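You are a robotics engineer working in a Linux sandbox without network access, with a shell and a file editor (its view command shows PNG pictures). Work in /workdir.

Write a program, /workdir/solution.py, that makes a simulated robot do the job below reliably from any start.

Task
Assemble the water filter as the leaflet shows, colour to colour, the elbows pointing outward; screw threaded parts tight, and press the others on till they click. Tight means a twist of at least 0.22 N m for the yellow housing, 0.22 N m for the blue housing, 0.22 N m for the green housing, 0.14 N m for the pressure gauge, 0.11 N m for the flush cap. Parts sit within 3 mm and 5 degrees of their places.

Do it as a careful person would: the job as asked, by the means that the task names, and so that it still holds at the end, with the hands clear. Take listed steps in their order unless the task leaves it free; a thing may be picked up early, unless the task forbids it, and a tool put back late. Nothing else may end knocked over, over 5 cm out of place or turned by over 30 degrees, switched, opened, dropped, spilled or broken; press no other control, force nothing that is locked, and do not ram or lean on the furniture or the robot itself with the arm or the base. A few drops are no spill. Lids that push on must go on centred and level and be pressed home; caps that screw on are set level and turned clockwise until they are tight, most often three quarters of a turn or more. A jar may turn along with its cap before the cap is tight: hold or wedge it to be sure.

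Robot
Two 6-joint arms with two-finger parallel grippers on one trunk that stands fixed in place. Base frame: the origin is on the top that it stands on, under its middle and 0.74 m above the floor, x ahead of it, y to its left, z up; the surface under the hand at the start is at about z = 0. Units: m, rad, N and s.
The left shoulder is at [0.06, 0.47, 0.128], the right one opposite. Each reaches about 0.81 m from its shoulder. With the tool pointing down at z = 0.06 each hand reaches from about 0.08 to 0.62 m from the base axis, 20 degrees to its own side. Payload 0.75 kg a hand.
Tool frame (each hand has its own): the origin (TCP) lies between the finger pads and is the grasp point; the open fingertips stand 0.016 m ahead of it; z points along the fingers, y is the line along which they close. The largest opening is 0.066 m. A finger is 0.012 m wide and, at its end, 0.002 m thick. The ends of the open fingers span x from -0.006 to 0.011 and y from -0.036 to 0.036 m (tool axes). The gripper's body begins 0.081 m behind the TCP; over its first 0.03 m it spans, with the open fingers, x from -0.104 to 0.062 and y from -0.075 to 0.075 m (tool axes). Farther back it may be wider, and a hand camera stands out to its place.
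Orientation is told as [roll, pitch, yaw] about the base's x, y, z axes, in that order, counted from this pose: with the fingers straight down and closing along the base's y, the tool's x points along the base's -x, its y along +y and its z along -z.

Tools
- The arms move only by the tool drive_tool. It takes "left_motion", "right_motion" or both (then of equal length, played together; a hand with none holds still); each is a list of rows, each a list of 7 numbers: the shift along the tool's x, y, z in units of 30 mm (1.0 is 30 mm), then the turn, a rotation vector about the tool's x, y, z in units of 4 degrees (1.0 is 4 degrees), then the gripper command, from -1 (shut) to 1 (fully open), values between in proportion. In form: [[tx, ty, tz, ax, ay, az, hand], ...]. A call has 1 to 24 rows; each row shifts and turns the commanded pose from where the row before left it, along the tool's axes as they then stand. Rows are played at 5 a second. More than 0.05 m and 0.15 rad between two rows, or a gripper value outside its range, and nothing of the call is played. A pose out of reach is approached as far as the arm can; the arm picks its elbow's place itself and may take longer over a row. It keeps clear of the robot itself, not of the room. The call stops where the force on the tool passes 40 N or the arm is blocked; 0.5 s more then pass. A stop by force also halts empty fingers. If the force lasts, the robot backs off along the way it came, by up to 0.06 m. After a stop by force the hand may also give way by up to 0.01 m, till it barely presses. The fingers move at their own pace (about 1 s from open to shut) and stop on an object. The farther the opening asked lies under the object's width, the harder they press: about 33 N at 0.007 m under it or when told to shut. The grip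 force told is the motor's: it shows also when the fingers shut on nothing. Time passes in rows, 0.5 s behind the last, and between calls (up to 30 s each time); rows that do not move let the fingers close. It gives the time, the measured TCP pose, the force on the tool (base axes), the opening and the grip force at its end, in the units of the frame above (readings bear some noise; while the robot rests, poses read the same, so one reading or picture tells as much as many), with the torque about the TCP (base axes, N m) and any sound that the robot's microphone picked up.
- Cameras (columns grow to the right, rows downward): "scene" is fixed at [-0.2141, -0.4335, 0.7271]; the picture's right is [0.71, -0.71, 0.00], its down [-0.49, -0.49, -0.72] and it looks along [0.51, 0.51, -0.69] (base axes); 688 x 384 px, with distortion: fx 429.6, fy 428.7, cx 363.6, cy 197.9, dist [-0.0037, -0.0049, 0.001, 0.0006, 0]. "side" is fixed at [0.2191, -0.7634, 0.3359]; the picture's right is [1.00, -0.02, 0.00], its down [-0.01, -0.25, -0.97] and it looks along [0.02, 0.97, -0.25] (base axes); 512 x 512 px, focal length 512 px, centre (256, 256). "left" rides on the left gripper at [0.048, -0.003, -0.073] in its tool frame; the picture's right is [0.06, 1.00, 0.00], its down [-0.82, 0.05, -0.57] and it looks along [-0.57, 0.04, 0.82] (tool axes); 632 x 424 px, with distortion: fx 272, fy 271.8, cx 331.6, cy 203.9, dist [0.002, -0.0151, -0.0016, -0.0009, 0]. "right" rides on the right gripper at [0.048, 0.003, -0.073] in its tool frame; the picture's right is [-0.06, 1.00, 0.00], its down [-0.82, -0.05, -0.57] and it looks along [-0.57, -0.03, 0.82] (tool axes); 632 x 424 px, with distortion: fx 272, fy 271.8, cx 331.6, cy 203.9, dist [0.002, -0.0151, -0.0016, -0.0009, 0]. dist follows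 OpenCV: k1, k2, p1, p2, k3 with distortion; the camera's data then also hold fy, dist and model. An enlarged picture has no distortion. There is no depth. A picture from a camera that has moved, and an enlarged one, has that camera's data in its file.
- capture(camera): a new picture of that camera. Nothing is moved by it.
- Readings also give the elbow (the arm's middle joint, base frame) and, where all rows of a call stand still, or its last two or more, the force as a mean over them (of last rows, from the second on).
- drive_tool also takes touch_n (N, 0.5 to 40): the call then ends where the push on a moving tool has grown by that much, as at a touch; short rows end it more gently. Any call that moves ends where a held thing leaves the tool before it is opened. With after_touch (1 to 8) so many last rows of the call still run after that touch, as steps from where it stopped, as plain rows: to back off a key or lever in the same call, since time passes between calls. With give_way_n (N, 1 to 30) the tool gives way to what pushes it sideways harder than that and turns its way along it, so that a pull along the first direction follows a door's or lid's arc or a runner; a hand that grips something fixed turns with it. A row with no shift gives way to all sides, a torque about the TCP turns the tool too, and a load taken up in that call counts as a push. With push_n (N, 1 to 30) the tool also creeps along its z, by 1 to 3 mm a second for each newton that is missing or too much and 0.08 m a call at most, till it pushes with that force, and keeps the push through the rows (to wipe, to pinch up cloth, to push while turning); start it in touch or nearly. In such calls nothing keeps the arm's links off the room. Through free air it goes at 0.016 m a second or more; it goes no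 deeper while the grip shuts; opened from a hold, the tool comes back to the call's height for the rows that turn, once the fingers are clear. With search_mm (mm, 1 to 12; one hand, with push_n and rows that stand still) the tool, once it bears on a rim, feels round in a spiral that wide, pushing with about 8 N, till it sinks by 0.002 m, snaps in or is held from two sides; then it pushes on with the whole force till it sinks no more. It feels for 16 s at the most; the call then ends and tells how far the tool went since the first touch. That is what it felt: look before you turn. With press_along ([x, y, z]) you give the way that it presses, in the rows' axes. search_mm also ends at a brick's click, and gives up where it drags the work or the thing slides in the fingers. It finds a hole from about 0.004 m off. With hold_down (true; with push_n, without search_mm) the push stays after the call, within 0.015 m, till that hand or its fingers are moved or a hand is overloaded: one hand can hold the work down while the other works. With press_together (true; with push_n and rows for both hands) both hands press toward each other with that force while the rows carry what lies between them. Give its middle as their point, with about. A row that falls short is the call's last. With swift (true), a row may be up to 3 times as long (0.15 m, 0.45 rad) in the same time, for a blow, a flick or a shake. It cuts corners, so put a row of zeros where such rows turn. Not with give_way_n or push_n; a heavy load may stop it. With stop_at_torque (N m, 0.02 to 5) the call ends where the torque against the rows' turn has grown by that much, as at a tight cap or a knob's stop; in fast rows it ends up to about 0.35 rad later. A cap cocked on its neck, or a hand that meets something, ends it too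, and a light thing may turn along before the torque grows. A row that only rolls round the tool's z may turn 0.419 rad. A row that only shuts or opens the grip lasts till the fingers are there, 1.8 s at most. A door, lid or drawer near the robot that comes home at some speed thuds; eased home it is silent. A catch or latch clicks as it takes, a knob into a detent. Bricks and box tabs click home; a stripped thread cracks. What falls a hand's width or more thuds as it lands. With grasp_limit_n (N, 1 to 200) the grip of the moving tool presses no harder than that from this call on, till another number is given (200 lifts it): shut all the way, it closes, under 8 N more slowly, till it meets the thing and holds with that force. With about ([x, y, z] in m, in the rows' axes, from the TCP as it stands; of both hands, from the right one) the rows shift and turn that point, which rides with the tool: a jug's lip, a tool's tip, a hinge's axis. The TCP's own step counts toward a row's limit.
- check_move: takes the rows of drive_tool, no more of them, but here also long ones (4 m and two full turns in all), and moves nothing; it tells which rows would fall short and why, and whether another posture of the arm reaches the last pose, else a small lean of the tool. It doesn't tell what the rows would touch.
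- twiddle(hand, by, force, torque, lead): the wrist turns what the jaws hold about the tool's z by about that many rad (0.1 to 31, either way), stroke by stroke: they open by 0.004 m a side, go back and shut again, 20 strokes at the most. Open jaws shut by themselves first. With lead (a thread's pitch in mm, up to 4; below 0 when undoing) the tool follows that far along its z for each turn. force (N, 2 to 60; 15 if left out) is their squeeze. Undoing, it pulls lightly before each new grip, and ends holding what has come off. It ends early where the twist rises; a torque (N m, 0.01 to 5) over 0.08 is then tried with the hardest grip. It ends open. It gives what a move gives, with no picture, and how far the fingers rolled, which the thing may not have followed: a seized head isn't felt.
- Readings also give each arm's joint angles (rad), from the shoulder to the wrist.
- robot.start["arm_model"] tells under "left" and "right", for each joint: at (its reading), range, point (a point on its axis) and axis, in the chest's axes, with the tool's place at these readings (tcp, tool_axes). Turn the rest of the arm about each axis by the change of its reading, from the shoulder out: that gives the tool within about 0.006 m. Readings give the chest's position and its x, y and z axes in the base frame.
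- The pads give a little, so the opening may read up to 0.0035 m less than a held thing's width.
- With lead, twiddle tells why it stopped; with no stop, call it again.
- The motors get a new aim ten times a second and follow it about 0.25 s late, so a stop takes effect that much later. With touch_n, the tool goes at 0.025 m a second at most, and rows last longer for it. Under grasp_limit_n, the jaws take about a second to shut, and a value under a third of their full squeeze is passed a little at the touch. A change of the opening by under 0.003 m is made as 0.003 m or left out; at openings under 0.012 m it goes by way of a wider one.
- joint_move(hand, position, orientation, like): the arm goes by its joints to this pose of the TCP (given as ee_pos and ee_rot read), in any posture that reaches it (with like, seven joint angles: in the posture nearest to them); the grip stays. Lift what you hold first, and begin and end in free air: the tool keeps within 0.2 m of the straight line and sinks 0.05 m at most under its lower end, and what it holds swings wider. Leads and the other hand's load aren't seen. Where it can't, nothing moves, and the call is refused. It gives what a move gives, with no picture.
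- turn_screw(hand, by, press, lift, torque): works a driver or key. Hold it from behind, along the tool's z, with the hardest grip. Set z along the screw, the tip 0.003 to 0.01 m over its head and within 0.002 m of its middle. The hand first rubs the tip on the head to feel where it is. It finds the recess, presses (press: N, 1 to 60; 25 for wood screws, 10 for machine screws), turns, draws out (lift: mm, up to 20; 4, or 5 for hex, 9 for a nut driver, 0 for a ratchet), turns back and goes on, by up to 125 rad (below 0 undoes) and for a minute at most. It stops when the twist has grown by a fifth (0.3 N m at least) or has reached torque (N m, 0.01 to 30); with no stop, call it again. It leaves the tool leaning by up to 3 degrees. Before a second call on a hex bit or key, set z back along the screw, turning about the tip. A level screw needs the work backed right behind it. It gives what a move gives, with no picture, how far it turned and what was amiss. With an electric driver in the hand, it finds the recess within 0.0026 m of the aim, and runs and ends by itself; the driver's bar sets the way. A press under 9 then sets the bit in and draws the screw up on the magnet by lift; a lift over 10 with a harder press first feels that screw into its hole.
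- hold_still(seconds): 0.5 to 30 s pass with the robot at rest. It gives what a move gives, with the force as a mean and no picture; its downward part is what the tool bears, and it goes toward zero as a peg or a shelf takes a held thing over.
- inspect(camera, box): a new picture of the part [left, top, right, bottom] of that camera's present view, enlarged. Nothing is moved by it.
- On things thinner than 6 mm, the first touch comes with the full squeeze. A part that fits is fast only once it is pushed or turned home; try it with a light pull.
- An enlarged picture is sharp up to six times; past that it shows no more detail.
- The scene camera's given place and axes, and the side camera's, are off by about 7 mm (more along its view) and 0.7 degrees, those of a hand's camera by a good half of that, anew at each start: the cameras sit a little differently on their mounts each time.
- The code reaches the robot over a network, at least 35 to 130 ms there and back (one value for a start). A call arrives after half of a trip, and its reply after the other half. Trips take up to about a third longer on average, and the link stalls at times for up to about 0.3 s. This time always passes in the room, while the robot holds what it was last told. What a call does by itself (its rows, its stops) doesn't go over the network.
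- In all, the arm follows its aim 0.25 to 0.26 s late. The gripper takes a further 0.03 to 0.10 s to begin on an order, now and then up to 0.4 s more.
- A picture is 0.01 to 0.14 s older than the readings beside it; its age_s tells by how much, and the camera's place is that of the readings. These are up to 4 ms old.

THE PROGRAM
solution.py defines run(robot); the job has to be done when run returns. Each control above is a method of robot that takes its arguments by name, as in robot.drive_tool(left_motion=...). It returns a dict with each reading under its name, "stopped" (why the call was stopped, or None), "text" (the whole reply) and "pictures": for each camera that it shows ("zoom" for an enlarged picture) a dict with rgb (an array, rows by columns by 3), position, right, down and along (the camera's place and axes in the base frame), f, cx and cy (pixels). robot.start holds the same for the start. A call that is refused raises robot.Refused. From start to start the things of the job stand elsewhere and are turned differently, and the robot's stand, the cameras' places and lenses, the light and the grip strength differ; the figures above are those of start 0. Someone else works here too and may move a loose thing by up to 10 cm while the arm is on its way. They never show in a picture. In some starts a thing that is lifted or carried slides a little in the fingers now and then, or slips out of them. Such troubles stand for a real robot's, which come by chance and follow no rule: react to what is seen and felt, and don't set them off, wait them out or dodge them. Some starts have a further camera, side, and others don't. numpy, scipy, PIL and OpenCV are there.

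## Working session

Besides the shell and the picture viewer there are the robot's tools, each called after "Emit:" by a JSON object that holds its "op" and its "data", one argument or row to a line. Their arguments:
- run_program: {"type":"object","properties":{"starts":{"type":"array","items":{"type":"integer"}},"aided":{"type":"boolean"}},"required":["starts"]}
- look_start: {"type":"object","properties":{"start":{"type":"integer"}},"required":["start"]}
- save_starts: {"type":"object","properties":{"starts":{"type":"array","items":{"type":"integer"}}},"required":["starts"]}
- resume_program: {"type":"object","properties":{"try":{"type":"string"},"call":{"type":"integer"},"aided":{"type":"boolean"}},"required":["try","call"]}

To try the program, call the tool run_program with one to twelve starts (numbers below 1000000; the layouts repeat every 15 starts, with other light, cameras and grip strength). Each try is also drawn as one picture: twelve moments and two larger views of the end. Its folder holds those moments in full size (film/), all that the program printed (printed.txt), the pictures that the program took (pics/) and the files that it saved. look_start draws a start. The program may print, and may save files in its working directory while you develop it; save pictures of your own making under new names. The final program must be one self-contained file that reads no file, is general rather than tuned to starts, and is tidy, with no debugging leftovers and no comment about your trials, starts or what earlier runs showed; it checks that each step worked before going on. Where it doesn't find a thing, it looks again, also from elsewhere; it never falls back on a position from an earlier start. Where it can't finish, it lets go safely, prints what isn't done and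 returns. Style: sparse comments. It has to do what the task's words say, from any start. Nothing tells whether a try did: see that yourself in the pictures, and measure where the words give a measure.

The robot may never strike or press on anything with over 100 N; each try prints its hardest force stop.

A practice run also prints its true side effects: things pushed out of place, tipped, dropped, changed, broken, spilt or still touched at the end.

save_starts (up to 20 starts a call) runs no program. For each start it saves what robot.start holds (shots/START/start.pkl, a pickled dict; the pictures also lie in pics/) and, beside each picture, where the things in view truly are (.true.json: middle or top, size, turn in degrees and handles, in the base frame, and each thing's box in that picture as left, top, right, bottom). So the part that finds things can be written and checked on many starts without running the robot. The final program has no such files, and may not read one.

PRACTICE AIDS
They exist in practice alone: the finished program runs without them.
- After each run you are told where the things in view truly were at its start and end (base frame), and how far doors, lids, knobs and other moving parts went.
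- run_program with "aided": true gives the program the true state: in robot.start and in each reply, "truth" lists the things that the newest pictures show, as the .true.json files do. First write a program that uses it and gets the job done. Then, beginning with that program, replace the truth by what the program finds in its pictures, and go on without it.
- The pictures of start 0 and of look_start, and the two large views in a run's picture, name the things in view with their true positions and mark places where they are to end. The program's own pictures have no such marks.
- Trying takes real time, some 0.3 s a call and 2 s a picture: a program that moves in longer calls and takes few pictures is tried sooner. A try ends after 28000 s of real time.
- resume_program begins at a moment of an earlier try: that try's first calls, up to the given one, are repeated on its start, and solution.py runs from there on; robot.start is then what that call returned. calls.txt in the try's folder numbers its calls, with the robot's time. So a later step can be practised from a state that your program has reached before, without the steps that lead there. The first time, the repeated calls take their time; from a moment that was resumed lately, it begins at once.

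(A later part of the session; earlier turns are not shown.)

```bash
cd /workdir; md5sum solution.py dev/clean_105.py; wc solution.py; ls; ls runs | tail -30; ls dev src
```

```text
7d07b284f54215b315b1d4ce99d75e58  solution.py
7d07b284f54215b315b1d4ce99d75e58  dev/clean_105.py
 1938 11800 98620 solution.py
__pycache__
dev
pics
runs
shots
solution.py
src
src_v043
src_v050
src_v059
src_v066
src_v071
src_v079
src_v081
src_v084
src_v086
src_v088
src_v089
src_v096
src_v105
start0
098_start124
098_start125
098_start126
098_start127
098_start128
098_start129
098_start130
098_start131
098_start132
098_start133
098_start134
098_start135
099_start124
100_start124
101_start124
102_start124
103_start134
104_start134
105_start136
105_start137
105_start138
105_start139
105_start140
105_start141
105_start142
105_start143
105_start144
105_start145
105_start146
105_start147
dev:
base0.py
c1.py
c2.py
c3.py
c4.py
c5.py
c6.py
cal1.py
cal2.py
cal3.py
cal4.py
case.py
clean_096b.py
clean_105.py
col1.py
d1.py
d2.py
d3.py
d4.py
dims.py
dr.sh
drops.sh
dry.py
ds.py
e1.py
e10.py
e11.py
e12.py
e13.py
e14.py
e15.py
e2.py
e3.py
e4.py
e5.py
e6.py
e7.py
e8.py
e9.py
exp.py
f1.py
f2.py
f3.py
f4.py
f5.py
final.py
final_059.txt
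fixstat.py
g1.py
g10.py
g11.py
g12.py
g13.py
g14.py
g15.py
g16.py
g17.py
g2.py
g3.py
g4.py
g5.py
g6.py
g7.py
g8.py
g9.py
harness.py
j1.py
j2.py
k1.py
k2.py
kin0.py
last.sh
lf1.py
lf2.py
lib.py
mk.sh
mont.py
off.py
p1.py
p2.py
p3.py
p4.py
p5.py
p6.py
p7.py
prof.py
r1.py
rep.sh
s1.py
s2.py
s3.py
sc1.py
sc2.py
sc3.py
seg.sh
src_old1
st.py
st1.py
st2.py
st3.py
sub.py
sv.py
t1.py
trk.pkl
trk0.py
tv1.py
tv2.py
util.py
vv.py

src:
10_base.py
20_arm.py
30_vision.py
40_parts.py
50_space.py
55_survey.py
60_bench.py
70_plan.py
80_job.py
90_run.py
```

```bash
cd /workdir; ls runs/105_start145 runs/105_start145/film; cat runs/105_start145/printed.txt; sed -n 270,300p runs/105_start145/calls.txt | cut -c1-260; ls runs/105_start145/pics | wc -l
```

```text
runs/105_start145:
calls.txt
film
film.png
pics
printed.txt
solution.py

runs/105_start145/film:
00_0s.png
01_24s.png
02_64s.png
03_88s.png
04_140s.png
05_191s.png
06_275s.png
07_341s.png
08_475s.png
09_593s.png
10_791s.png
11_864s.png
yellow housing: the hand was stopped
yellow housing: it was not found
yellow housing: it was not found
yellow housing: it was not found
yellow housing: it was not found
yellow housing: it was not found
Not done: yellow housing, blue housing, green housing, vent cap on the yellow housing, vent cap on the blue housing, vent cap on the green housing, flush cap, pressure gauge, tap grip, orange elbow, teal elbow
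270 432.1 s capture
271 438.2 s drive_tool
272 439.8 s drive_tool
273 439.9 s capture
274 442.3 s drive_tool
275 443.1 s drive_tool
276 444.2 s drive_tool
277 445.7 s drive_tool
278 450.9 s drive_tool
279 456.4 s drive_tool
280 457.6 s drive_tool
281 457.7 s capture
282 459.8 s drive_tool
283 459.9 s capture
284 461.9 s drive_tool
285 462.9 s drive_tool
286 464.0 s drive_tool
287 465.5 s drive_tool
288 466.6 s drive_tool
289 466.7 s capture
290 469.6 s drive_tool
291 470.5 s joint_move
292 471.4 s joint_move
293 472.2 s drive_tool
294 473.1 s drive_tool
295 474.8 s drive_tool
296 480.3 s drive_tool
297 481.1 s drive_tool
298 484.8 s drive_tool
299 484.9 s capture
300 487.0 s drive_tool
414
```

```bash
cd /workdir; cat src/10_base.py src/20_arm.py
```

```text
"""Assembles the water filter: seal rings, cartridges, housings, vent caps, gauge and flush cap, tap grip and elbows."""
import cv2
import numpy as np
from scipy.spatial import ConvexHull
from scipy.spatial.transform import Rotation

X, Y, Z = np.eye(3)
DOWN = np.diag([-1.0, 1.0, -1.0])
SIDES = {'left': 1, 'right': -1}
MAX_OPEN = 0.066
TIP = 0.016
PAD = 0.010 * Z


class Trouble(Exception):
    """A step that did not work."""


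class Unreachable(Trouble):
    """A place that the hand does not get to."""


def norm(v):
    return float(np.linalg.norm(v))


def first_item(pair):
    return pair[0]


def unit(v):
    return v / np.maximum(np.linalg.norm(v, axis=-1, keepdims=True), 1e-12)


def turn(vector):
    return cv2.Rodrigues(np.asarray(vector, float))[0]


def unturn(matrix):
    return Rotation.from_matrix(matrix).as_rotvec()


def heading(angle):
    angle = np.asarray(angle, float)
    return np.stack([np.cos(angle), np.sin(angle), 0 * angle], -1)


def bearing(v):
    return float(np.arctan2(v[1], v[0]))


def lattice(xs, ys, zs):
    return np.stack(np.meshgrid(xs, ys, zs, indexing='ij'), -1).reshape(-1, 3).astype(float)


def circles(radius, heights, count=14):
    return np.concatenate([radius * heading(np.arange(count) * 2 * np.pi / count) + Z * z for z in heights])


class Pose:
    """A rigid frame: position p, axes in the columns of R."""

    def __init__(self, p=(0, 0, 0), R=np.eye(3)):
        self.p, self.R = np.array(p, float), np.array(R, float)

    def __matmul__(self, other):
        return Pose(self(other.p), self.R @ other.R)

    def __call__(self, points):
        return np.asarray(points, float) @ self.R.T + self.p

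    @property
    def inv(self):
        return Pose(-self.R.T @ self.p, self.R.T)

    @property
    def tilt(self):
        return float(np.arccos(np.clip(self.R[2, 2], -1, 1)))

    def moved(self, shift):
        return Pose(self.p + shift, self.R)

    def nudged(self, twist):
        return Pose(self.p + twist[:3], turn(twist[3:]) @ self.R)

    def minus(self, other):
        return np.r_[self.p - other.p, unturn(self.R @ other.R.T)]

    def spun(self, centre, vector):
        spin = turn(vector)
        return Pose(centre + spin @ (self.p - centre), spin @ self.R)


def tool_axes(yaw, lean=0.0):
    """Fingers down, the camera's far side toward yaw; lean swings the fingertips that way."""
    return turn(Z * yaw) @ turn(-Y * lean) @ DOWN


class Chain:
    """Kinematics of one arm: base yaw, shoulder, elbow and a three-axis wrist."""
    USED = [0, 1, 3, 4, 5, 6]

    def __init__(self, model, chest):
        points = np.array(model['point'])[self.USED] + chest
        upper = points[2] - points[1]
        self.shoulder, self.range = points[1], np.array(model['range'])[self.USED]
        self.spin = np.sign(model['axis'][0][2])
        self.upper, self.fore, self.hand = norm(upper), norm(points[4] - points[2]), norm(model['tcp'] + chest - points[4])
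        self.bend = np.arctan2(upper @ heading(self.spin * model['at'][0]), upper[2]) - model['at'][1]

    def links(self, q):
        """The tool's pose, each joint's axis and a point on it."""
        base = turn(Z * self.spin * q[0])
        fore = base @ turn(Y * (q[1] + q[2]))
        roll = fore @ turn(Z * self.spin * q[3])
        hand = roll @ turn(Y * q[4]) @ turn(Z * self.spin * q[5])
        elbow = self.shoulder + self.upper * base @ [np.sin(q[1] + self.bend), 0, np.cos(q[1] + self.bend)]
        wrist = elbow + self.fore * fore[:, 2]
        axes = [self.spin * Z, base[:, 1], base[:, 1], self.spin * fore[:, 2], roll[:, 1], self.spin * hand[:, 2]]
        return Pose(wrist + self.hand * hand[:, 2], hand), np.array(axes), np.array([self.shoulder] * 2 + [elbow] + [wrist] * 3)

    def pose(self, q):
        return self.links(q)[0]

    def jacobian(self, q, point=None):
        tool, axes, points = self.links(q)
        return np.r_[np.cross(axes, (tool.p if point is None else point) - points).T, axes.T]

    def solve(self, goal):
        span = goal.p - self.hand * goal.R[:, 2] - self.shoulder
        fold = np.arccos(np.clip((span @ span - self.upper ** 2 - self.fore ** 2) / (2 * self.upper * self.fore), -1, 1))
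        pitch = np.arctan2(norm(span[:2]), span[2]) - np.arctan2(self.fore * np.sin(fold), self.upper + self.fore * np.cos(fold))
        M = (turn(Z * bearing(span)) @ turn(Y * (pitch + fold))).T @ goal.R
        return np.array([self.spin * bearing(span), pitch - self.bend, fold + self.bend, self.spin * np.arctan2(M[1, 2], M[0, 2]),
                         np.arccos(np.clip(M[2, 2], -1, 1)), self.spin * np.arctan2(M[2, 1], -M[2, 0])])

    def stretch(self, q):
        return self.upper * np.sin(q[1] + self.bend) + self.fore * np.sin(q[1] + q[2])

    def slack(self, q):
        """How far the joints are from their stops and from singular postures."""
        to_stop = min((q - self.range[:, 0]).min(), (self.range[:, 1] - q).min())
        return min(to_stop - 0.1, q[2] - 0.55, q[4] - 0.3, 4 * (self.stretch(q) - 0.08))


class Arm:
    """Drives one hand to true poses, allowing for joint offsets, sag and friction."""
    FRICTION = np.array([2.5, 13, 7, 3, 3.3, 2.8]) * 1e-3
    STIFFNESS = np.array([43, 265, 227, 10, 37, 10.0])

    def __init__(self, robot, side):
        self.robot, self.side, self.sign = robot, side, SIDES[side]
        self.chain = Chain(robot.start['arm_model'][side], np.array(robot.start['chest position']))
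        self.offsets = np.zeros(6)
        self.white = self.partner = None
        self.fix = np.zeros(6)
        self.width, self.clicked = MAX_OPEN, False
        self.read(robot.start)
        self.mount = self.told.inv @ View(robot.start['pictures'][side]).pose
        self.start_over()

    def start_over(self):
        self.leads = np.array([-self.FRICTION, self.FRICTION])
        self.reset_aim()

    def read(self, reply):
        self.reply = reply
        axes = Rotation.from_euler('xyz', reply[self.side + '_ee_rot']).as_matrix() @ DOWN
        self.told = Pose(reply[self.side + '_ee_pos'], axes)
        self.q = self.chain.solve(self.told)
        self.opening = reply[self.side + '_opening']
        sound = str(reply.get('heard', ''))
        self.clicked = (self.clicked or 'snap' in sound) and 'pop' not in sound

    def tool_at(self, q):
        return self.chain.pose(q + self.offsets).nudged(self.fix)

    def joints_for(self, goal):
        return self.chain.solve(goal.nudged(-self.fix)) - self.offsets

    @property
    def tool(self):
        return self.tool_at(self.q)

    @property
    def empty(self):
        return self.opening < 0.002

    def sag(self, q):
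        return np.array([0, -0.06 * self.chain.stretch(q), 0, 0, 0, 0])

    def row(self, shift=(0, 0, 0), spin=(0, 0, 0)):
        grip = np.clip(2 * self.width / MAX_OPEN - 1, -1, 1)
        return [float(v) for v in (*np.divide(shift, 0.03), *np.degrees(spin) / 4, grip)]

    def command(self, aims, rest=0, **options):
        """Sends the joints' aims as rows; False if the arm fell short or stopped at a torque."""
        if not self.aim_known:
            self.reset_aim()
        rows, last = [], self.chain.pose(self.aim)
        for aim in aims:
            step = last.inv @ self.chain.pose(aim)
            count = 1 + int(max(norm(step.p) / 0.045, norm(unturn(step.R)) / 0.14))
            for part in np.linspace(self.aim, aim, count + 1)[1:]:
                step, last = last.inv @ self.chain.pose(part), self.chain.pose(part)
                rows.append(self.row(step.p, unturn(step.R)))
            self.aim = aim
        rows += [self.row()] * rest
        return all(self.drive(rows[i:i + 24], **options) for i in range(0, len(rows), 24))

    def drive(self, rows, **options):
        reply = self.robot.drive_tool(**{self.side + '_motion': rows}, **options)
        self.read(reply)
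        if not reply['stopped'] and 'out of reach' not in reply['text']:
            return True
        self.reset_aim()
        if reply['stopped'] and 'torque grew' not in reply['stopped']:
            # Such a stop also resets the commanded pose of the other arm.
            self.partner.read(self.reply)
            self.partner.reset_aim()
            raise Trouble('the hand was stopped')
        return False

    def allows(self, pose):
        """Whether the robot comes down to a pose, with a little to spare, or stops short of its own body."""
        pose = pose.moved(0.002 * (unit((self.chain.shoulder - pose.p) * [1, 1, 0]) - Z))
        high, low = self.joints_for(Pose((*pose.p[:2], 0.17), pose.R)), self.joints_for(pose)
        poses = [self.chain.pose(q) for q in (*np.linspace(self.aim, high, 5), low + self.sag(low) + self.leads.mean(0))]
        steps = [a.inv @ b for a, b in zip(poses, poses[1:])]
        rows = [self.row(step.p, unturn(step.R)) for step in steps]
        return 'fall short' not in self.robot.check_move(**{self.side + '_motion': rows})['text']

    def reset_aim(self):
        """Rows are relative, so the commanded pose is set anew wherever it is not known."""
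        self.aim = self.q + self.sag(self.q) + self.leads.mean(0)
        if self.aim[2] < 0.4:
            # With the wrist at its stop, an all but straight elbow can only fold the right way.
            self.aim += (0.45 - self.aim[2]) * np.array([0, -0.6, 1, 0, 0, 0])
            self.aim[4] = self.chain.range[4, 1] - 0.03
        pose = self.chain.pose(self.aim)
        angles = Rotation.from_matrix(pose.R @ DOWN).as_euler('xyz')
        try:
            self.read(self.robot.joint_move(hand=self.side, position=pose.p.tolist(), orientation=angles.tolist(),
                                            like=np.insert(self.aim, 2, 0).tolist()))
            self.aim_known = True
        except self.robot.Refused:
            self.aim_known = False

    def follow(self, way, touching=False, **options):
        """Runs the joints through the given places, each led by its friction and sag."""
        aims, last, run = [], self.q, np.zeros(6)
        self.leads = np.clip(self.leads, -0.06, 0.06)
        lead = np.clip(self.aim - self.q - self.sag(self.q), *self.leads)
        for q in way:
            step, last = q - last, q
            run = np.where(step * run < 0, step, run + step)
            lead = np.where(np.abs(step) > 3e-4, np.where(step > 0, self.leads[1], self.leads[0]), lead)
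            aims.append(q + self.sag(q) + lead)
        if not self.command(aims, **options):
            return False
        if not touching and self.chain.stretch(last) > 0.15:
            short = last - self.q
            self.leads += short * np.where(np.abs(short) > 0.012, 0.8, np.clip(np.abs(run) / 0.02, 0, 0.4))
            self.leads[(run > 0).astype(int), np.arange(6)] += 0.15 * np.clip(short, -0.004, 0.004) * (np.abs(run) > 0.02)
        return True

    def give(self, q, point):
        """How far to aim the joints beyond their places for each newton that a point of the tool is to press down."""
        return -self.chain.jacobian(q, self.chain.pose(q)(point))[2] / self.STIFFNESS

    def push(self, q, point, force):
        lead = self.give(q, point)
        sliding = np.clip(lead / 2e-4, -1, 1) * np.diff(self.leads, axis=0)[0] / 2
        return self.command([q + self.sag(q) + self.leads.mean(0) + sliding + lead * force], rest=2)

    def relax(self, force=0):
        self.command([self.q + self.sag(self.q) + self.leads.mean(0) + force * self.give(self.q, PAD)])

    def line(self, goal, pace=0.025, start=None):
        start = start or self.tool
        gap = goal.minus(start)
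        count = int(np.ceil(max(1, norm(gap[:3]) / pace, norm(gap[3:]) / 0.1)))
        return [self.joints_for(start.nudged(gap * part)) for part in np.linspace(0, 1, count + 1)[1:]]

    def swing(self, start, end):
        """A way that is straight in the joints."""
        count = 1 + int(np.abs(end - start).max() / 0.11)
        while True:
            way = np.linspace(start, end, count + 1)
            poses = [self.chain.pose(q) for q in way]
            longest = max(max(norm(a.p - b.p) / 0.033, norm(a.R - b.R) / 0.16) for a, b in zip(poses, poses[1:]))
            if longest <= 1:
                return list(way[1:])
            count = int(count * longest) + 1

    def within_reach(self, pose, pivot):
        """Leans a pose about a point until the arm reaches it; None if it never does."""
        axis = unit(np.cross(pose.p - self.chain.shoulder, Z))
        for angle in np.arange(0, 0.9, 0.06):
            leaning = pose.spun(pivot, axis * angle)
            if self.chain.slack(self.joints_for(leaning)) > 0:
                return leaning
        return None

    def move(self, goal, pace=0.025, **options):
        self.follow(self.line(goal, pace), **options)

    def lower(self, goal, point, tolerance=0.0006, rise=0.01):
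        """Comes down to a pose, each joint from the same side, until a point of the tool is on it."""
        q = self.joints_for(goal)
        up = self.joints_for(goal.moved(Z * rise)) - q
        least = rise * np.array([0.9, 1.2, 1.2, 1.5, 1.5, 1.2])
        up = np.copysign(np.maximum(np.abs(up), least), np.where(np.abs(up) < 1e-3, 1, up))
        for attempt in range(6):
            way = self.line(self.tool_at(q + up), 0.012) + [q + up * part for part in (1, 0.6, 0.25, 0)]
            if not self.follow(way, touching=True):
                up = up / 3
                continue
            miss = goal(point) - self.tool(point)
            log('      lower', miss * 1000, (q - self.q) * 1000)
            if norm(miss[:2]) < tolerance * (1 + 0.15 * attempt) and abs(miss[2]) < 0.001 + tolerance:
                return True
            if attempt and miss[2] < -0.011:
                self.start_over()
                raise Trouble('something is in the way')
            self.leads += np.clip(q - self.q, -0.008, 0.008) * (0.5 if attempt else 0.9)
        return False

    def sink(self, point, height):
        """Goes on down after lowering, with the joints' leads as they are, until a point of the tool is at a height."""
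        for _ in range(3):
            gap = self.tool(point)[2] - height
            if gap > 0.001:
                self.command([self.aim + self.joints_for(self.tool.moved(-Z * gap)) - self.q], rest=1)

    @property
    def twist(self):
        """The clockwise torque that the hand puts on what it holds."""
        return self.reply[self.side + '_torque'][2]

    def jaws(self, width, limit=200):
        self.width = width
        self.drive([self.row()], grasp_limit_n=limit)
```

```bash
cd /workdir; cat src/55_survey.py src/60_bench.py
```

```text
class Survey:
    """Several views laid over each other on level planes, where a part shows as its cross-section."""
    CELL = 0.002
    XS, YS = np.arange(-0.11, 0.76, CELL), np.arange(-0.56, 0.62, CELL)
    GRID = lattice(XS, YS, [0]).reshape(len(XS), len(YS), 3)

    def __init__(self, views):
        self.views = views

    def footprint(self, boxes, margin=0.0):
        cells = np.zeros(self.GRID.shape[:2], bool)
        for box in boxes:
            cells |= Space([], [box]).gaps(self.GRID.reshape(-1, 3) + Z * box[0].p[2]).reshape(cells.shape) < margin
        return cells

    def plane(self, colour, height):
        total, weights = 0, 1.0
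        for view in self.views:
            corner = self.GRID[0, 0] + Z * height - view.pose.p
            H = view.pose.R.T @ np.array([Y * self.CELL, X * self.CELL, corner]).T
            H[:2] = view.focal[:, None] * H[:2] + view.centre[:, None] * H[2]
            layers = np.dstack([view.classes[colour], 255 * (1 - view.hidden)])
            seen = cv2.warpPerspective(layers, H, self.GRID.shape[1::-1], flags=cv2.WARP_INVERSE_MAP | cv2.INTER_LINEAR)
            x, y = self.XS[:, None] - view.pose.p[0], self.YS - view.pose.p[1]
            ahead = x * view.pose.R[0, 2] + y * view.pose.R[1, 2] + corner[2] * view.pose.R[2, 2] > 0
            weight = ahead * (seen[..., 1] > 250) / (x ** 2 + y ** 2 + corner[2] ** 2) ** 2
            total, weights = total + weight * seen[..., 0], weights + weight
        return np.float32(total / weights / 255)

    def matches(self, colour, heights, inside, span, yaws, cells):
        """The places and turns that fit a body's cross-sections, best first, with their scores."""
        planes = [self.plane(colour, height) for height in heights]
        steps = np.arange(-int(span / self.CELL) - 6, int(span / self.CELL) + 7) * self.CELL
        patch = lattice(steps, steps, [0]).reshape(len(steps), -1, 3)
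        score, best_yaw, found = np.zeros(cells.shape, np.float32), np.zeros(cells.shape), []
        for yaw in yaws:
            cores = np.uint8([inside(patch @ turn(Z * yaw) + Z * height) for height in heights])
            gaps = np.array([cv2.distanceTransform(1 - core, cv2.DIST_L2, 3) for core in cores])
            rims = (gaps > 1.5) & (gaps < 5)
            kernels = np.float32(cores / cores.sum() - rims / rims.sum())
            match = sum(cv2.filter2D(plane, -1, kernel) for plane, kernel in zip(planes, kernels))
            better = cells & (match > score)
            score[better], best_yaw[better] = match[better], yaw
        for _ in range(3):
            cell = np.unravel_index(score.argmax(), score.shape)
            found.append((float(score[cell]), Pose(self.GRID[cell], turn(Z * best_yaw[cell]))))
            cv2.circle(score, (int(cell[1]), int(cell[0])), int(span / self.CELL), 0, -1)
        return found

    def places(self, shape, rest, floor, cells):
        """Where a part may be resting in a given way."""
        def inside(points):
            local = rest.inv(points - Z * floor)
            return shape.contains(local) & ~(face_down & shape.contains(local - Z * 0.005))

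        face_down = shape is GAUGE and rest.tilt > 3
        level = rest(shape.middle)[2] - 0.002 * face_down if rest.tilt else shape.level
        levels = level * (np.linspace(0.2, 1.8, 6) if shape is RING and rest.tilt else np.ones(1))
        span = max(shape.span, shape.height / 2 * np.sin(rest.tilt))
        found = self.matches(shape.colour, floor + levels, inside, span, shape.turns(rest, np.pi / 18), cells)
        return [(score, pose.moved(Z * floor), rest) for score, pose in found]


class Bench:
    """What is known of the work place, and the looking that keeps it so."""
    SIGHT = unit(np.array([0, -0.3, 1]))
    BEARINGS = [(0, 0.2, 0.26), (1.3, 0.1, 0.2), (0.6, 0.55, 0.18), (0, 0, 0.17),
                (-0.6, 0.55, 0.18), (-1.3, 0.1, 0.2), (-0.5, -0.2, 0.24)]
    SIGHTS = [(0.12, 0.12, 0, 0), (0.3, 0.2, 0, -0.2), (0.36, 0.02, 0, 0.1), (0.5, 0.14, 0, 0.1),
              (0.6, 0.05, 0.5, 0.5), (0.48, 0.36, 0, 0), (0.36, 0.3, 1.2, 0), (0.26, 0.38, 0, -0.2),
              (0.12, 0.3, 0, -0.2), (-0.02, 0.26, 0, -0.1), (0.2, 0.25, -1.2, 0)]
    SURROUNDINGS = [solid(Pose(Y * y), (-1, -0.2, 0), (1, 0.2, 0.2)) for y in (-0.77, 0.82)]

    def __init__(self, robot, names):
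        self.robot = robot
        self.arms = [Arm(robot, side) for side in SIDES]
        for arm, partner in zip(self.arms, self.arms[::-1]):
            arm.partner = partner
        self.calibration = Calibration(self.arms)
        self.parts, self.leaflet, self.rack = [Part(name) for name in names], None, None
        self.rounds, self.surveyed, self.mishaps = -1, False, []

    @property
    def manifold(self):
        return self.calibration.manifold

    def body(self):
        """The mast and the arms' feet, with most of the margin that the robot keeps to them."""
        bases = [Pose(arm.chain.shoulder * [1, 1, 0]) for arm in self.arms]
        feet = [post(base, radius, 0, top) for base in bases for radius, top in ((0.098, 0.078), (0.058, 0.135))]
        feet += [solid(base, (-0.22, -0.07, 0), (0, 0.07, 0.078)) for base in bases]
        return [post(Pose(X * 0.012, turn(-Y * 0.3)), 0.02, 0, 0.8), post(Pose(), 0.04, 0, 0.07), *feet]

    def deck(self):
        return solid(self.manifold, (-0.098, -0.152, 0), (0.046, 0.152, DECK))

    def necks(self, radius, low, high):
        return [post(self.manifold @ Pose((*place, 0)), radius, low, high) for place in NECKS.values()]

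    def shelf(self):
        return solid(self.rack, (-0.135, -0.026, 0), (0.135, 0.026, RACK))

    def space(self, without=(), more=()):
        floors = [solid(Pose(), (-1, -1, -0.1), (1, 1, 0))]
        others = [*self.body(), *more]
        if not self.surveyed:
            others.append(solid(Pose(), (-1, -1, 0), (1, 1, 0.135)))
        if self.manifold:
            floors.append(self.deck())
            floors += self.necks(0.022, DECK, DECK + NECK)
            floors += [post(self.manifold @ Pose((*place, DECK)), 0.004, 0, 0.013) for place in PORTS.values()]
        if self.rack:
            floors.append(self.shelf())
        if self.leaflet:
            others.append(solid(self.leaflet @ Pose(R=turn(Y * np.pi / 6)), (0, -0.22, 0), (0.15, 0.22, 0.3)))
        for part in self.parts:
            if part.pose and part not in without:
                (floors if part.seat or part.shape is RING else others).extend(part.solids)
        return Space(floors, others)

    def on_rack(self, pose):
        return bool(self.rack) and pose.tilt < 0.2 and (np.abs(self.rack.inv(pose.p) - Z * RACK) < (0.14, 0.03, 0.012)).all()

    def travel(self, arm, goal, without=(), load=np.zeros((0, 3))):
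        for attempt in range(4):
            near = norm(goal.p - arm.tool.p) < 0.012 and norm(goal.R - arm.tool.R) < 0.1
            points = np.r_[load, hand_points(max(arm.width, arm.opening))]
            way = arm.line(goal) if near else self.space(without).route(arm, goal, points)
            if not arm.follow(way) and attempt or norm(goal.p - arm.tool.p) < 0.004:
                break
        if norm(goal.p - arm.tool.p) > 0.008:
            arm.start_over()
            raise Unreachable('the hand does not get there')

    def park(self, arm):
        home = Pose(arm.chain.shoulder + [0.24, 0.02 * arm.sign, 0.17], DOWN)
        if norm(home.p - arm.tool.p) > 0.03:
            self.travel(arm, home)

    def use(self, arm):
        self.park(arm.partner)

    def viewpoint(self, arm, target, yaw, lean, height):
        """A pose at about that height from which the hand's camera sees the target; yaw counts from the arm's direction."""
        R, space = tool_axes(bearing(target - arm.chain.shoulder) + yaw, lean), self.space(more=self.SURROUNDINGS)
        for raised in height + np.arange(0, 0.2, 0.02):
            sight = R @ arm.mount.R @ self.SIGHT
            camera = R @ arm.mount.p
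            pose = arm.within_reach(Pose(target + sight * (raised + camera[2] - target[2]) / sight[2] - camera, R), target)
            if pose and arm.chain.stretch(arm.joints_for(pose)) > 0.11 and space.clearance(pose, hand_points(MAX_OPEN)) > 0.025:
                return pose
        raise Unreachable('no room for the camera')

    def picture(self, arm, subject=None):
        """The fingers are masked, except where they serve as the backdrop of a coloured part between them."""
        view = View(self.robot.capture(camera=arm.side)['pictures'][arm.side], arm.white)
        view.pose = arm.tool @ arm.mount
        if not subject or subject.shape.colour in ('black', 'grey', 'plain'):
            hide_fingers(view, arm)
        return view

    def calibrate(self, arm, view, guess):
        balance_on_deck(view, guess)
        fit = Fit(view, lambda eye: DISCS, guess, [0.01] * 3 + [0.05] * 3, (10, 5, 2, 2), view.pose.p)
        if fit.count < 90 or fit.share < 0.5:
            return False
        arm.white, camera = view.white, fit.pose.inv @ view.pose
        self.calibration.add(arm, camera, fit.information)
        view.pose = self.manifold @ camera
        return True

    def look(self, arm, target, yaw, lean, height):
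        """A picture of a place; None where the hand can't get in front of it."""
        try:
            self.travel(arm, self.viewpoint(arm, np.array(target), yaw * arm.sign, lean, height))
        except Unreachable:
            return None
        return self.picture(arm)

    def overviews(self):
        for name in ('scene', 'side'):
            if name in self.robot.start['pictures']:
                yield View(self.robot.capture(camera=name)['pictures'][name])
        for arm in self.arms:
            for x, y in ((0.28, 0.03), (0.16, 0.1), (0.42, 0.1), (0.3, 0.22)):
                yield self.look(arm, (x, y * arm.sign, DECK), 0, 0, 0.27)
            self.park(arm)

    def start_up(self):
        if self.rounds >= 0:
            return
        for arm in self.arms:
            self.park(arm)
        found = next(filter(None, map(search_manifold, filter(None, self.overviews()))), None)
        if not found:
            raise Trouble('the manifold was not found')
        self.calibration.manifold = Pose(found.p * [1, 1, 0], turn(Z * bearing(found.R[:, 0])))
        for arm in self.arms:
            self.use(arm)
            known = 0
            for yaw, lean, height in self.BEARINGS * 2:
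                target = self.manifold((-0.03, 0.04 * arm.sign, DECK))
                view = known < len(self.BEARINGS) and self.look(arm, target, yaw, lean, height)
                guess = view and (self.manifold if known >= 2 else search_manifold(view))
                known += bool(guess) and self.calibrate(arm, view, guess)
            if known < 4:
                raise Trouble(f'the {arm.side} camera does not make out the manifold')

    def survey(self):
        """Looks over the whole table with both hands and finds the loose parts anew."""
        for arm in self.arms:
            self.park(arm)
        self.rounds += 1
        views, self.surveyed = [], False
        for arm in self.arms:
            self.use(arm)
            arm.fix = np.zeros(6)
            for x, y, yaw, lean in self.SIGHTS:
                views.append(self.look(arm, (x, y * arm.sign, 0.03), yaw + 0.3 * np.sin(2.2 * self.rounds), lean, 0.25))
        survey = Survey([view for view in views if view])
        self.follow_manifold(survey)
        table = np.pad(~survey.footprint([*self.body(), self.deck()], 0.004)[12:-12, 12:-12], 12)
        self.find_leaflet(survey, table)
        if self.leaflet:
            table &= ~survey.footprint([solid(self.leaflet, (0, -0.215, 0), (0.3, 0.215, 0))], 0.004)
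        self.find_standing(survey, table)
        self.surveyed = True
        for part, places in [(part, self.find_stray(part, survey, table)) for part in self.parts if not part.pose]:
            best = (0.33, None)
            for _, spot, rest in places:
                if best[0] < (0.65 if part.shape is RING else 0.54):
                    best = max(best, self.study(part, spot, rest), key=first_item)
            part.pose = best[1]

    def follow_manifold(self, survey):
        """Finds the manifold anew and, if it has moved, takes the parts on it along."""
        def white(points):
            gaps = Space([], [self.deck(), *self.necks(0.034, 0, DECK)])
            inside = gaps.gaps(self.manifold(points.reshape(-1, 3) - Z * 0.01)) < 0
            return (inside.sum(1) == 1).reshape(points.shape[:2])

        near = np.linalg.norm((survey.GRID - self.manifold.p)[..., :2], axis=-1) < 0.13
        yaws = bearing(self.manifold.R[:, 0]) + np.arange(-0.8, 0.81, 0.04)
        rough = survey.matches('plain', [DECK], white, 0.19, yaws, near)[0][1]
        trials = [[Fit(view, lambda eye: DISCS, guess, [0.006, 0.006, 1e-4, 1e-4, 1e-4, 0.04]) for view in survey.views]
                  for guess in (self.manifold, rough.moved(Z * self.manifold.p[2]))]
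        fits = [fit for fit in max(trials, key=lambda fits: sum(fit.count for fit in fits)) if fit.count > 60 and fit.share > 0.3]
        shift = np.median([fit.pose.minus(self.manifold) for fit in fits], 0) if len(fits) > 2 else np.zeros(6)
        log('manifold', shift * 1000, len(fits), rough.minus(self.manifold) * 1000)
        if norm(shift[:2]) + 0.12 * abs(shift[5]) > 0.0025:
            moved = self.manifold.nudged(shift) @ self.manifold.inv
            self.calibration.manifold = moved @ self.manifold
            for part in self.parts:
                if part.on_manifold:
                    part.pose = moved @ part.pose

    def find_leaflet(self, survey, table):
        def strip(points):
            return (np.abs(points - X * 0.03) < (0.03, 0.21, 1)).all(-1)

        if not self.leaflet:
            behind = table & (survey.GRID[..., 0] > self.manifold.p[0])
            score, foot = survey.matches('plain', [0.002], strip, 0.23, np.arange(-0.6, 0.61, 0.03), behind)[0]
            log('leaflet', score, foot.p, bearing(foot.R[:, 0]))
            self.leaflet = foot if score > 0.25 else None

    def find_standing(self, survey, table):
        """Finds the parts as they were laid out; later on, forgets those that have left their places."""
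        cells = table.copy()
        for part in self.parts:
            if part.seat or self.rounds and not part.pose:
                continue
            shape, known = part.shape, part.pose
            near = np.linalg.norm((survey.GRID - known.p)[..., :2], axis=-1) < 0.007 if known else cells
            score, pose, _ = survey.places(shape, Pose(), part.floor if known else RACK * (shape is RING), near)[0]
            log('found', part.name, score, pose.p * 1000)
            needed = 0.27 if shape is RING else 0.68 if shape.period > np.pi and not known else 0.45
            if score > needed and (known or pose).tilt < 0.1:
                part.pose = known or pose
            elif part.on_manifold and shape is not RING:
                spot = Pose((*part.middle[:2], part.floor))
                score, pose = self.study(part, spot, spot.inv @ known)
                part.pose = pose if score > 0.33 else None
            else:
                part.pose = None
            part.threaded = part.threaded and bool(part.pose) and norm(part.pose.p - known.p) < 0.006
            if part.pose:
                cells &= ~survey.footprint(part.solids, 0.004)
        rings = np.array([part.pose.p for part in self.parts if part.shape is RING and part.pose and not part.seat])
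        if not self.rounds and len(rings) > 1:
            middle = rings.mean(0)
            self.rack = Pose(middle * [1, 1, 0], turn(Z * bearing(np.linalg.svd(rings - middle)[2][0])))

    def find_stray(self, part, survey, table):
        """A part's likeliest places, in any posture, on table, rack, manifold and housings; it is put at the first."""
        shape = part.shape
        others = [p for p in self.parts if p.pose and (shape is not RING or p.shape.colour == 'black')]
        others = [p for p in others if not p.seat or p.shape.colour == shape.colour and p.shape.height >= shape.height]
        free = ~survey.footprint([box for other in others for box in other.solids], 0.002)
        free &= ~survey.footprint(self.body(), 0.003 + shape.radius)
        tops = [self.deck(), *([self.shelf()] if self.rack else [])]
        tops += [p.solids[0] for p in self.parts if p.seat and p.shape.height > 0.12]
        built = [box for other in self.parts if other.seat and other.shape is not RING for box in other.solids]
        floors = [(0, table)]
        for frame, half, radius in tops:
            floor = frame.p[2] + half[2]
            taken = survey.footprint([box for box in built if box[0].p[2] > floor], 0.6 * shape.radius)
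            floors.append((floor, survey.footprint([(frame, half, radius)]) & ~taken))
        if shape is RING:
            floors.append((RACK, table))
        elif shape.height > 0.05:
            floors.append((DECK + 0.012, survey.footprint(self.necks(0.012, 0, DECK))))
        found = [place for floor, cells in floors for rest in shape.rests
                 for place in survey.places(shape, rest, floor, cells & free)]
        places = []
        for score, spot, rest in sorted(found, key=first_item, reverse=True):
            if score > (0.22 if shape is RING else 0.3) and all(norm(other.p - spot.p) > 0.02 for _, other, _ in places):
                log('stray', part.name, score, spot.p * 1000)
                places.append((score, spot, rest))
                part.pose = part.pose or spot @ rest
        return places[:7]

    def study(self, part, spot, likely):
        """Makes out from close by how a part rests at a spot; gives how well that fits, and the pose."""
        shape, arm = part.shape, min(self.arms, key=lambda arm: norm(arm.chain.shoulder - spot.p))
        part.pose = spot @ likely
        self.use(arm)
        sights = ((0, 0.5), (1.4, 0.45), (2.4, 0.2), (0, -0.2), (-1.4, 0.45))
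        height = spot.p[2] + 0.07 + shape.height / 2
        views = [view for view in (self.look(arm, part.middle, yaw, lean, height) for yaw, lean in sights) if view]
        if len(views) < 2:
            return 0, None
        rise = 0.004 if part.on_manifold else 0.001
        spread = [0.005, 0.005, 0.005, 0.2, 0.2, 1e-4] if shape is RING else [0.005, 0.005, rise, 1e-4, 1e-4, 0.25]
        trials = []
        for _ in range(2):
            guesses = [spot @ Pose(R=turn(Z * yaw)) @ rest for rest in shape.rests for yaw in shape.turns(rest, np.pi / 6)]
            trials += [[Fit(view, shape, guess, spread, (10, 5, 2), guess(shape.middle)) for view in views] for guess in guesses]
            best = max(trials, key=lambda fits: sum(fit.count * fit.share for fit in fits))
            fits = sorted(best, key=lambda fit: -fit.count * fit.share)
            spot = Pose((*fits[0].pose(shape.middle)[:2], spot.p[2]), turn(Z * bearing(fits[0].pose.R[:, 2])))
        log('study', [(f.count, round(f.share, 2)) for f in fits], fits and fits[0].pose(shape.middle) * 1000, fits and np.degrees(fits[0].pose.tilt), tr(part.name))
        dump('study%d' % SPY.n, views)
        witness = fits[len(fits) // 2 if shape is RING else 1]
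        return witness.share * (witness.count >= 25), fits[0].pose
```

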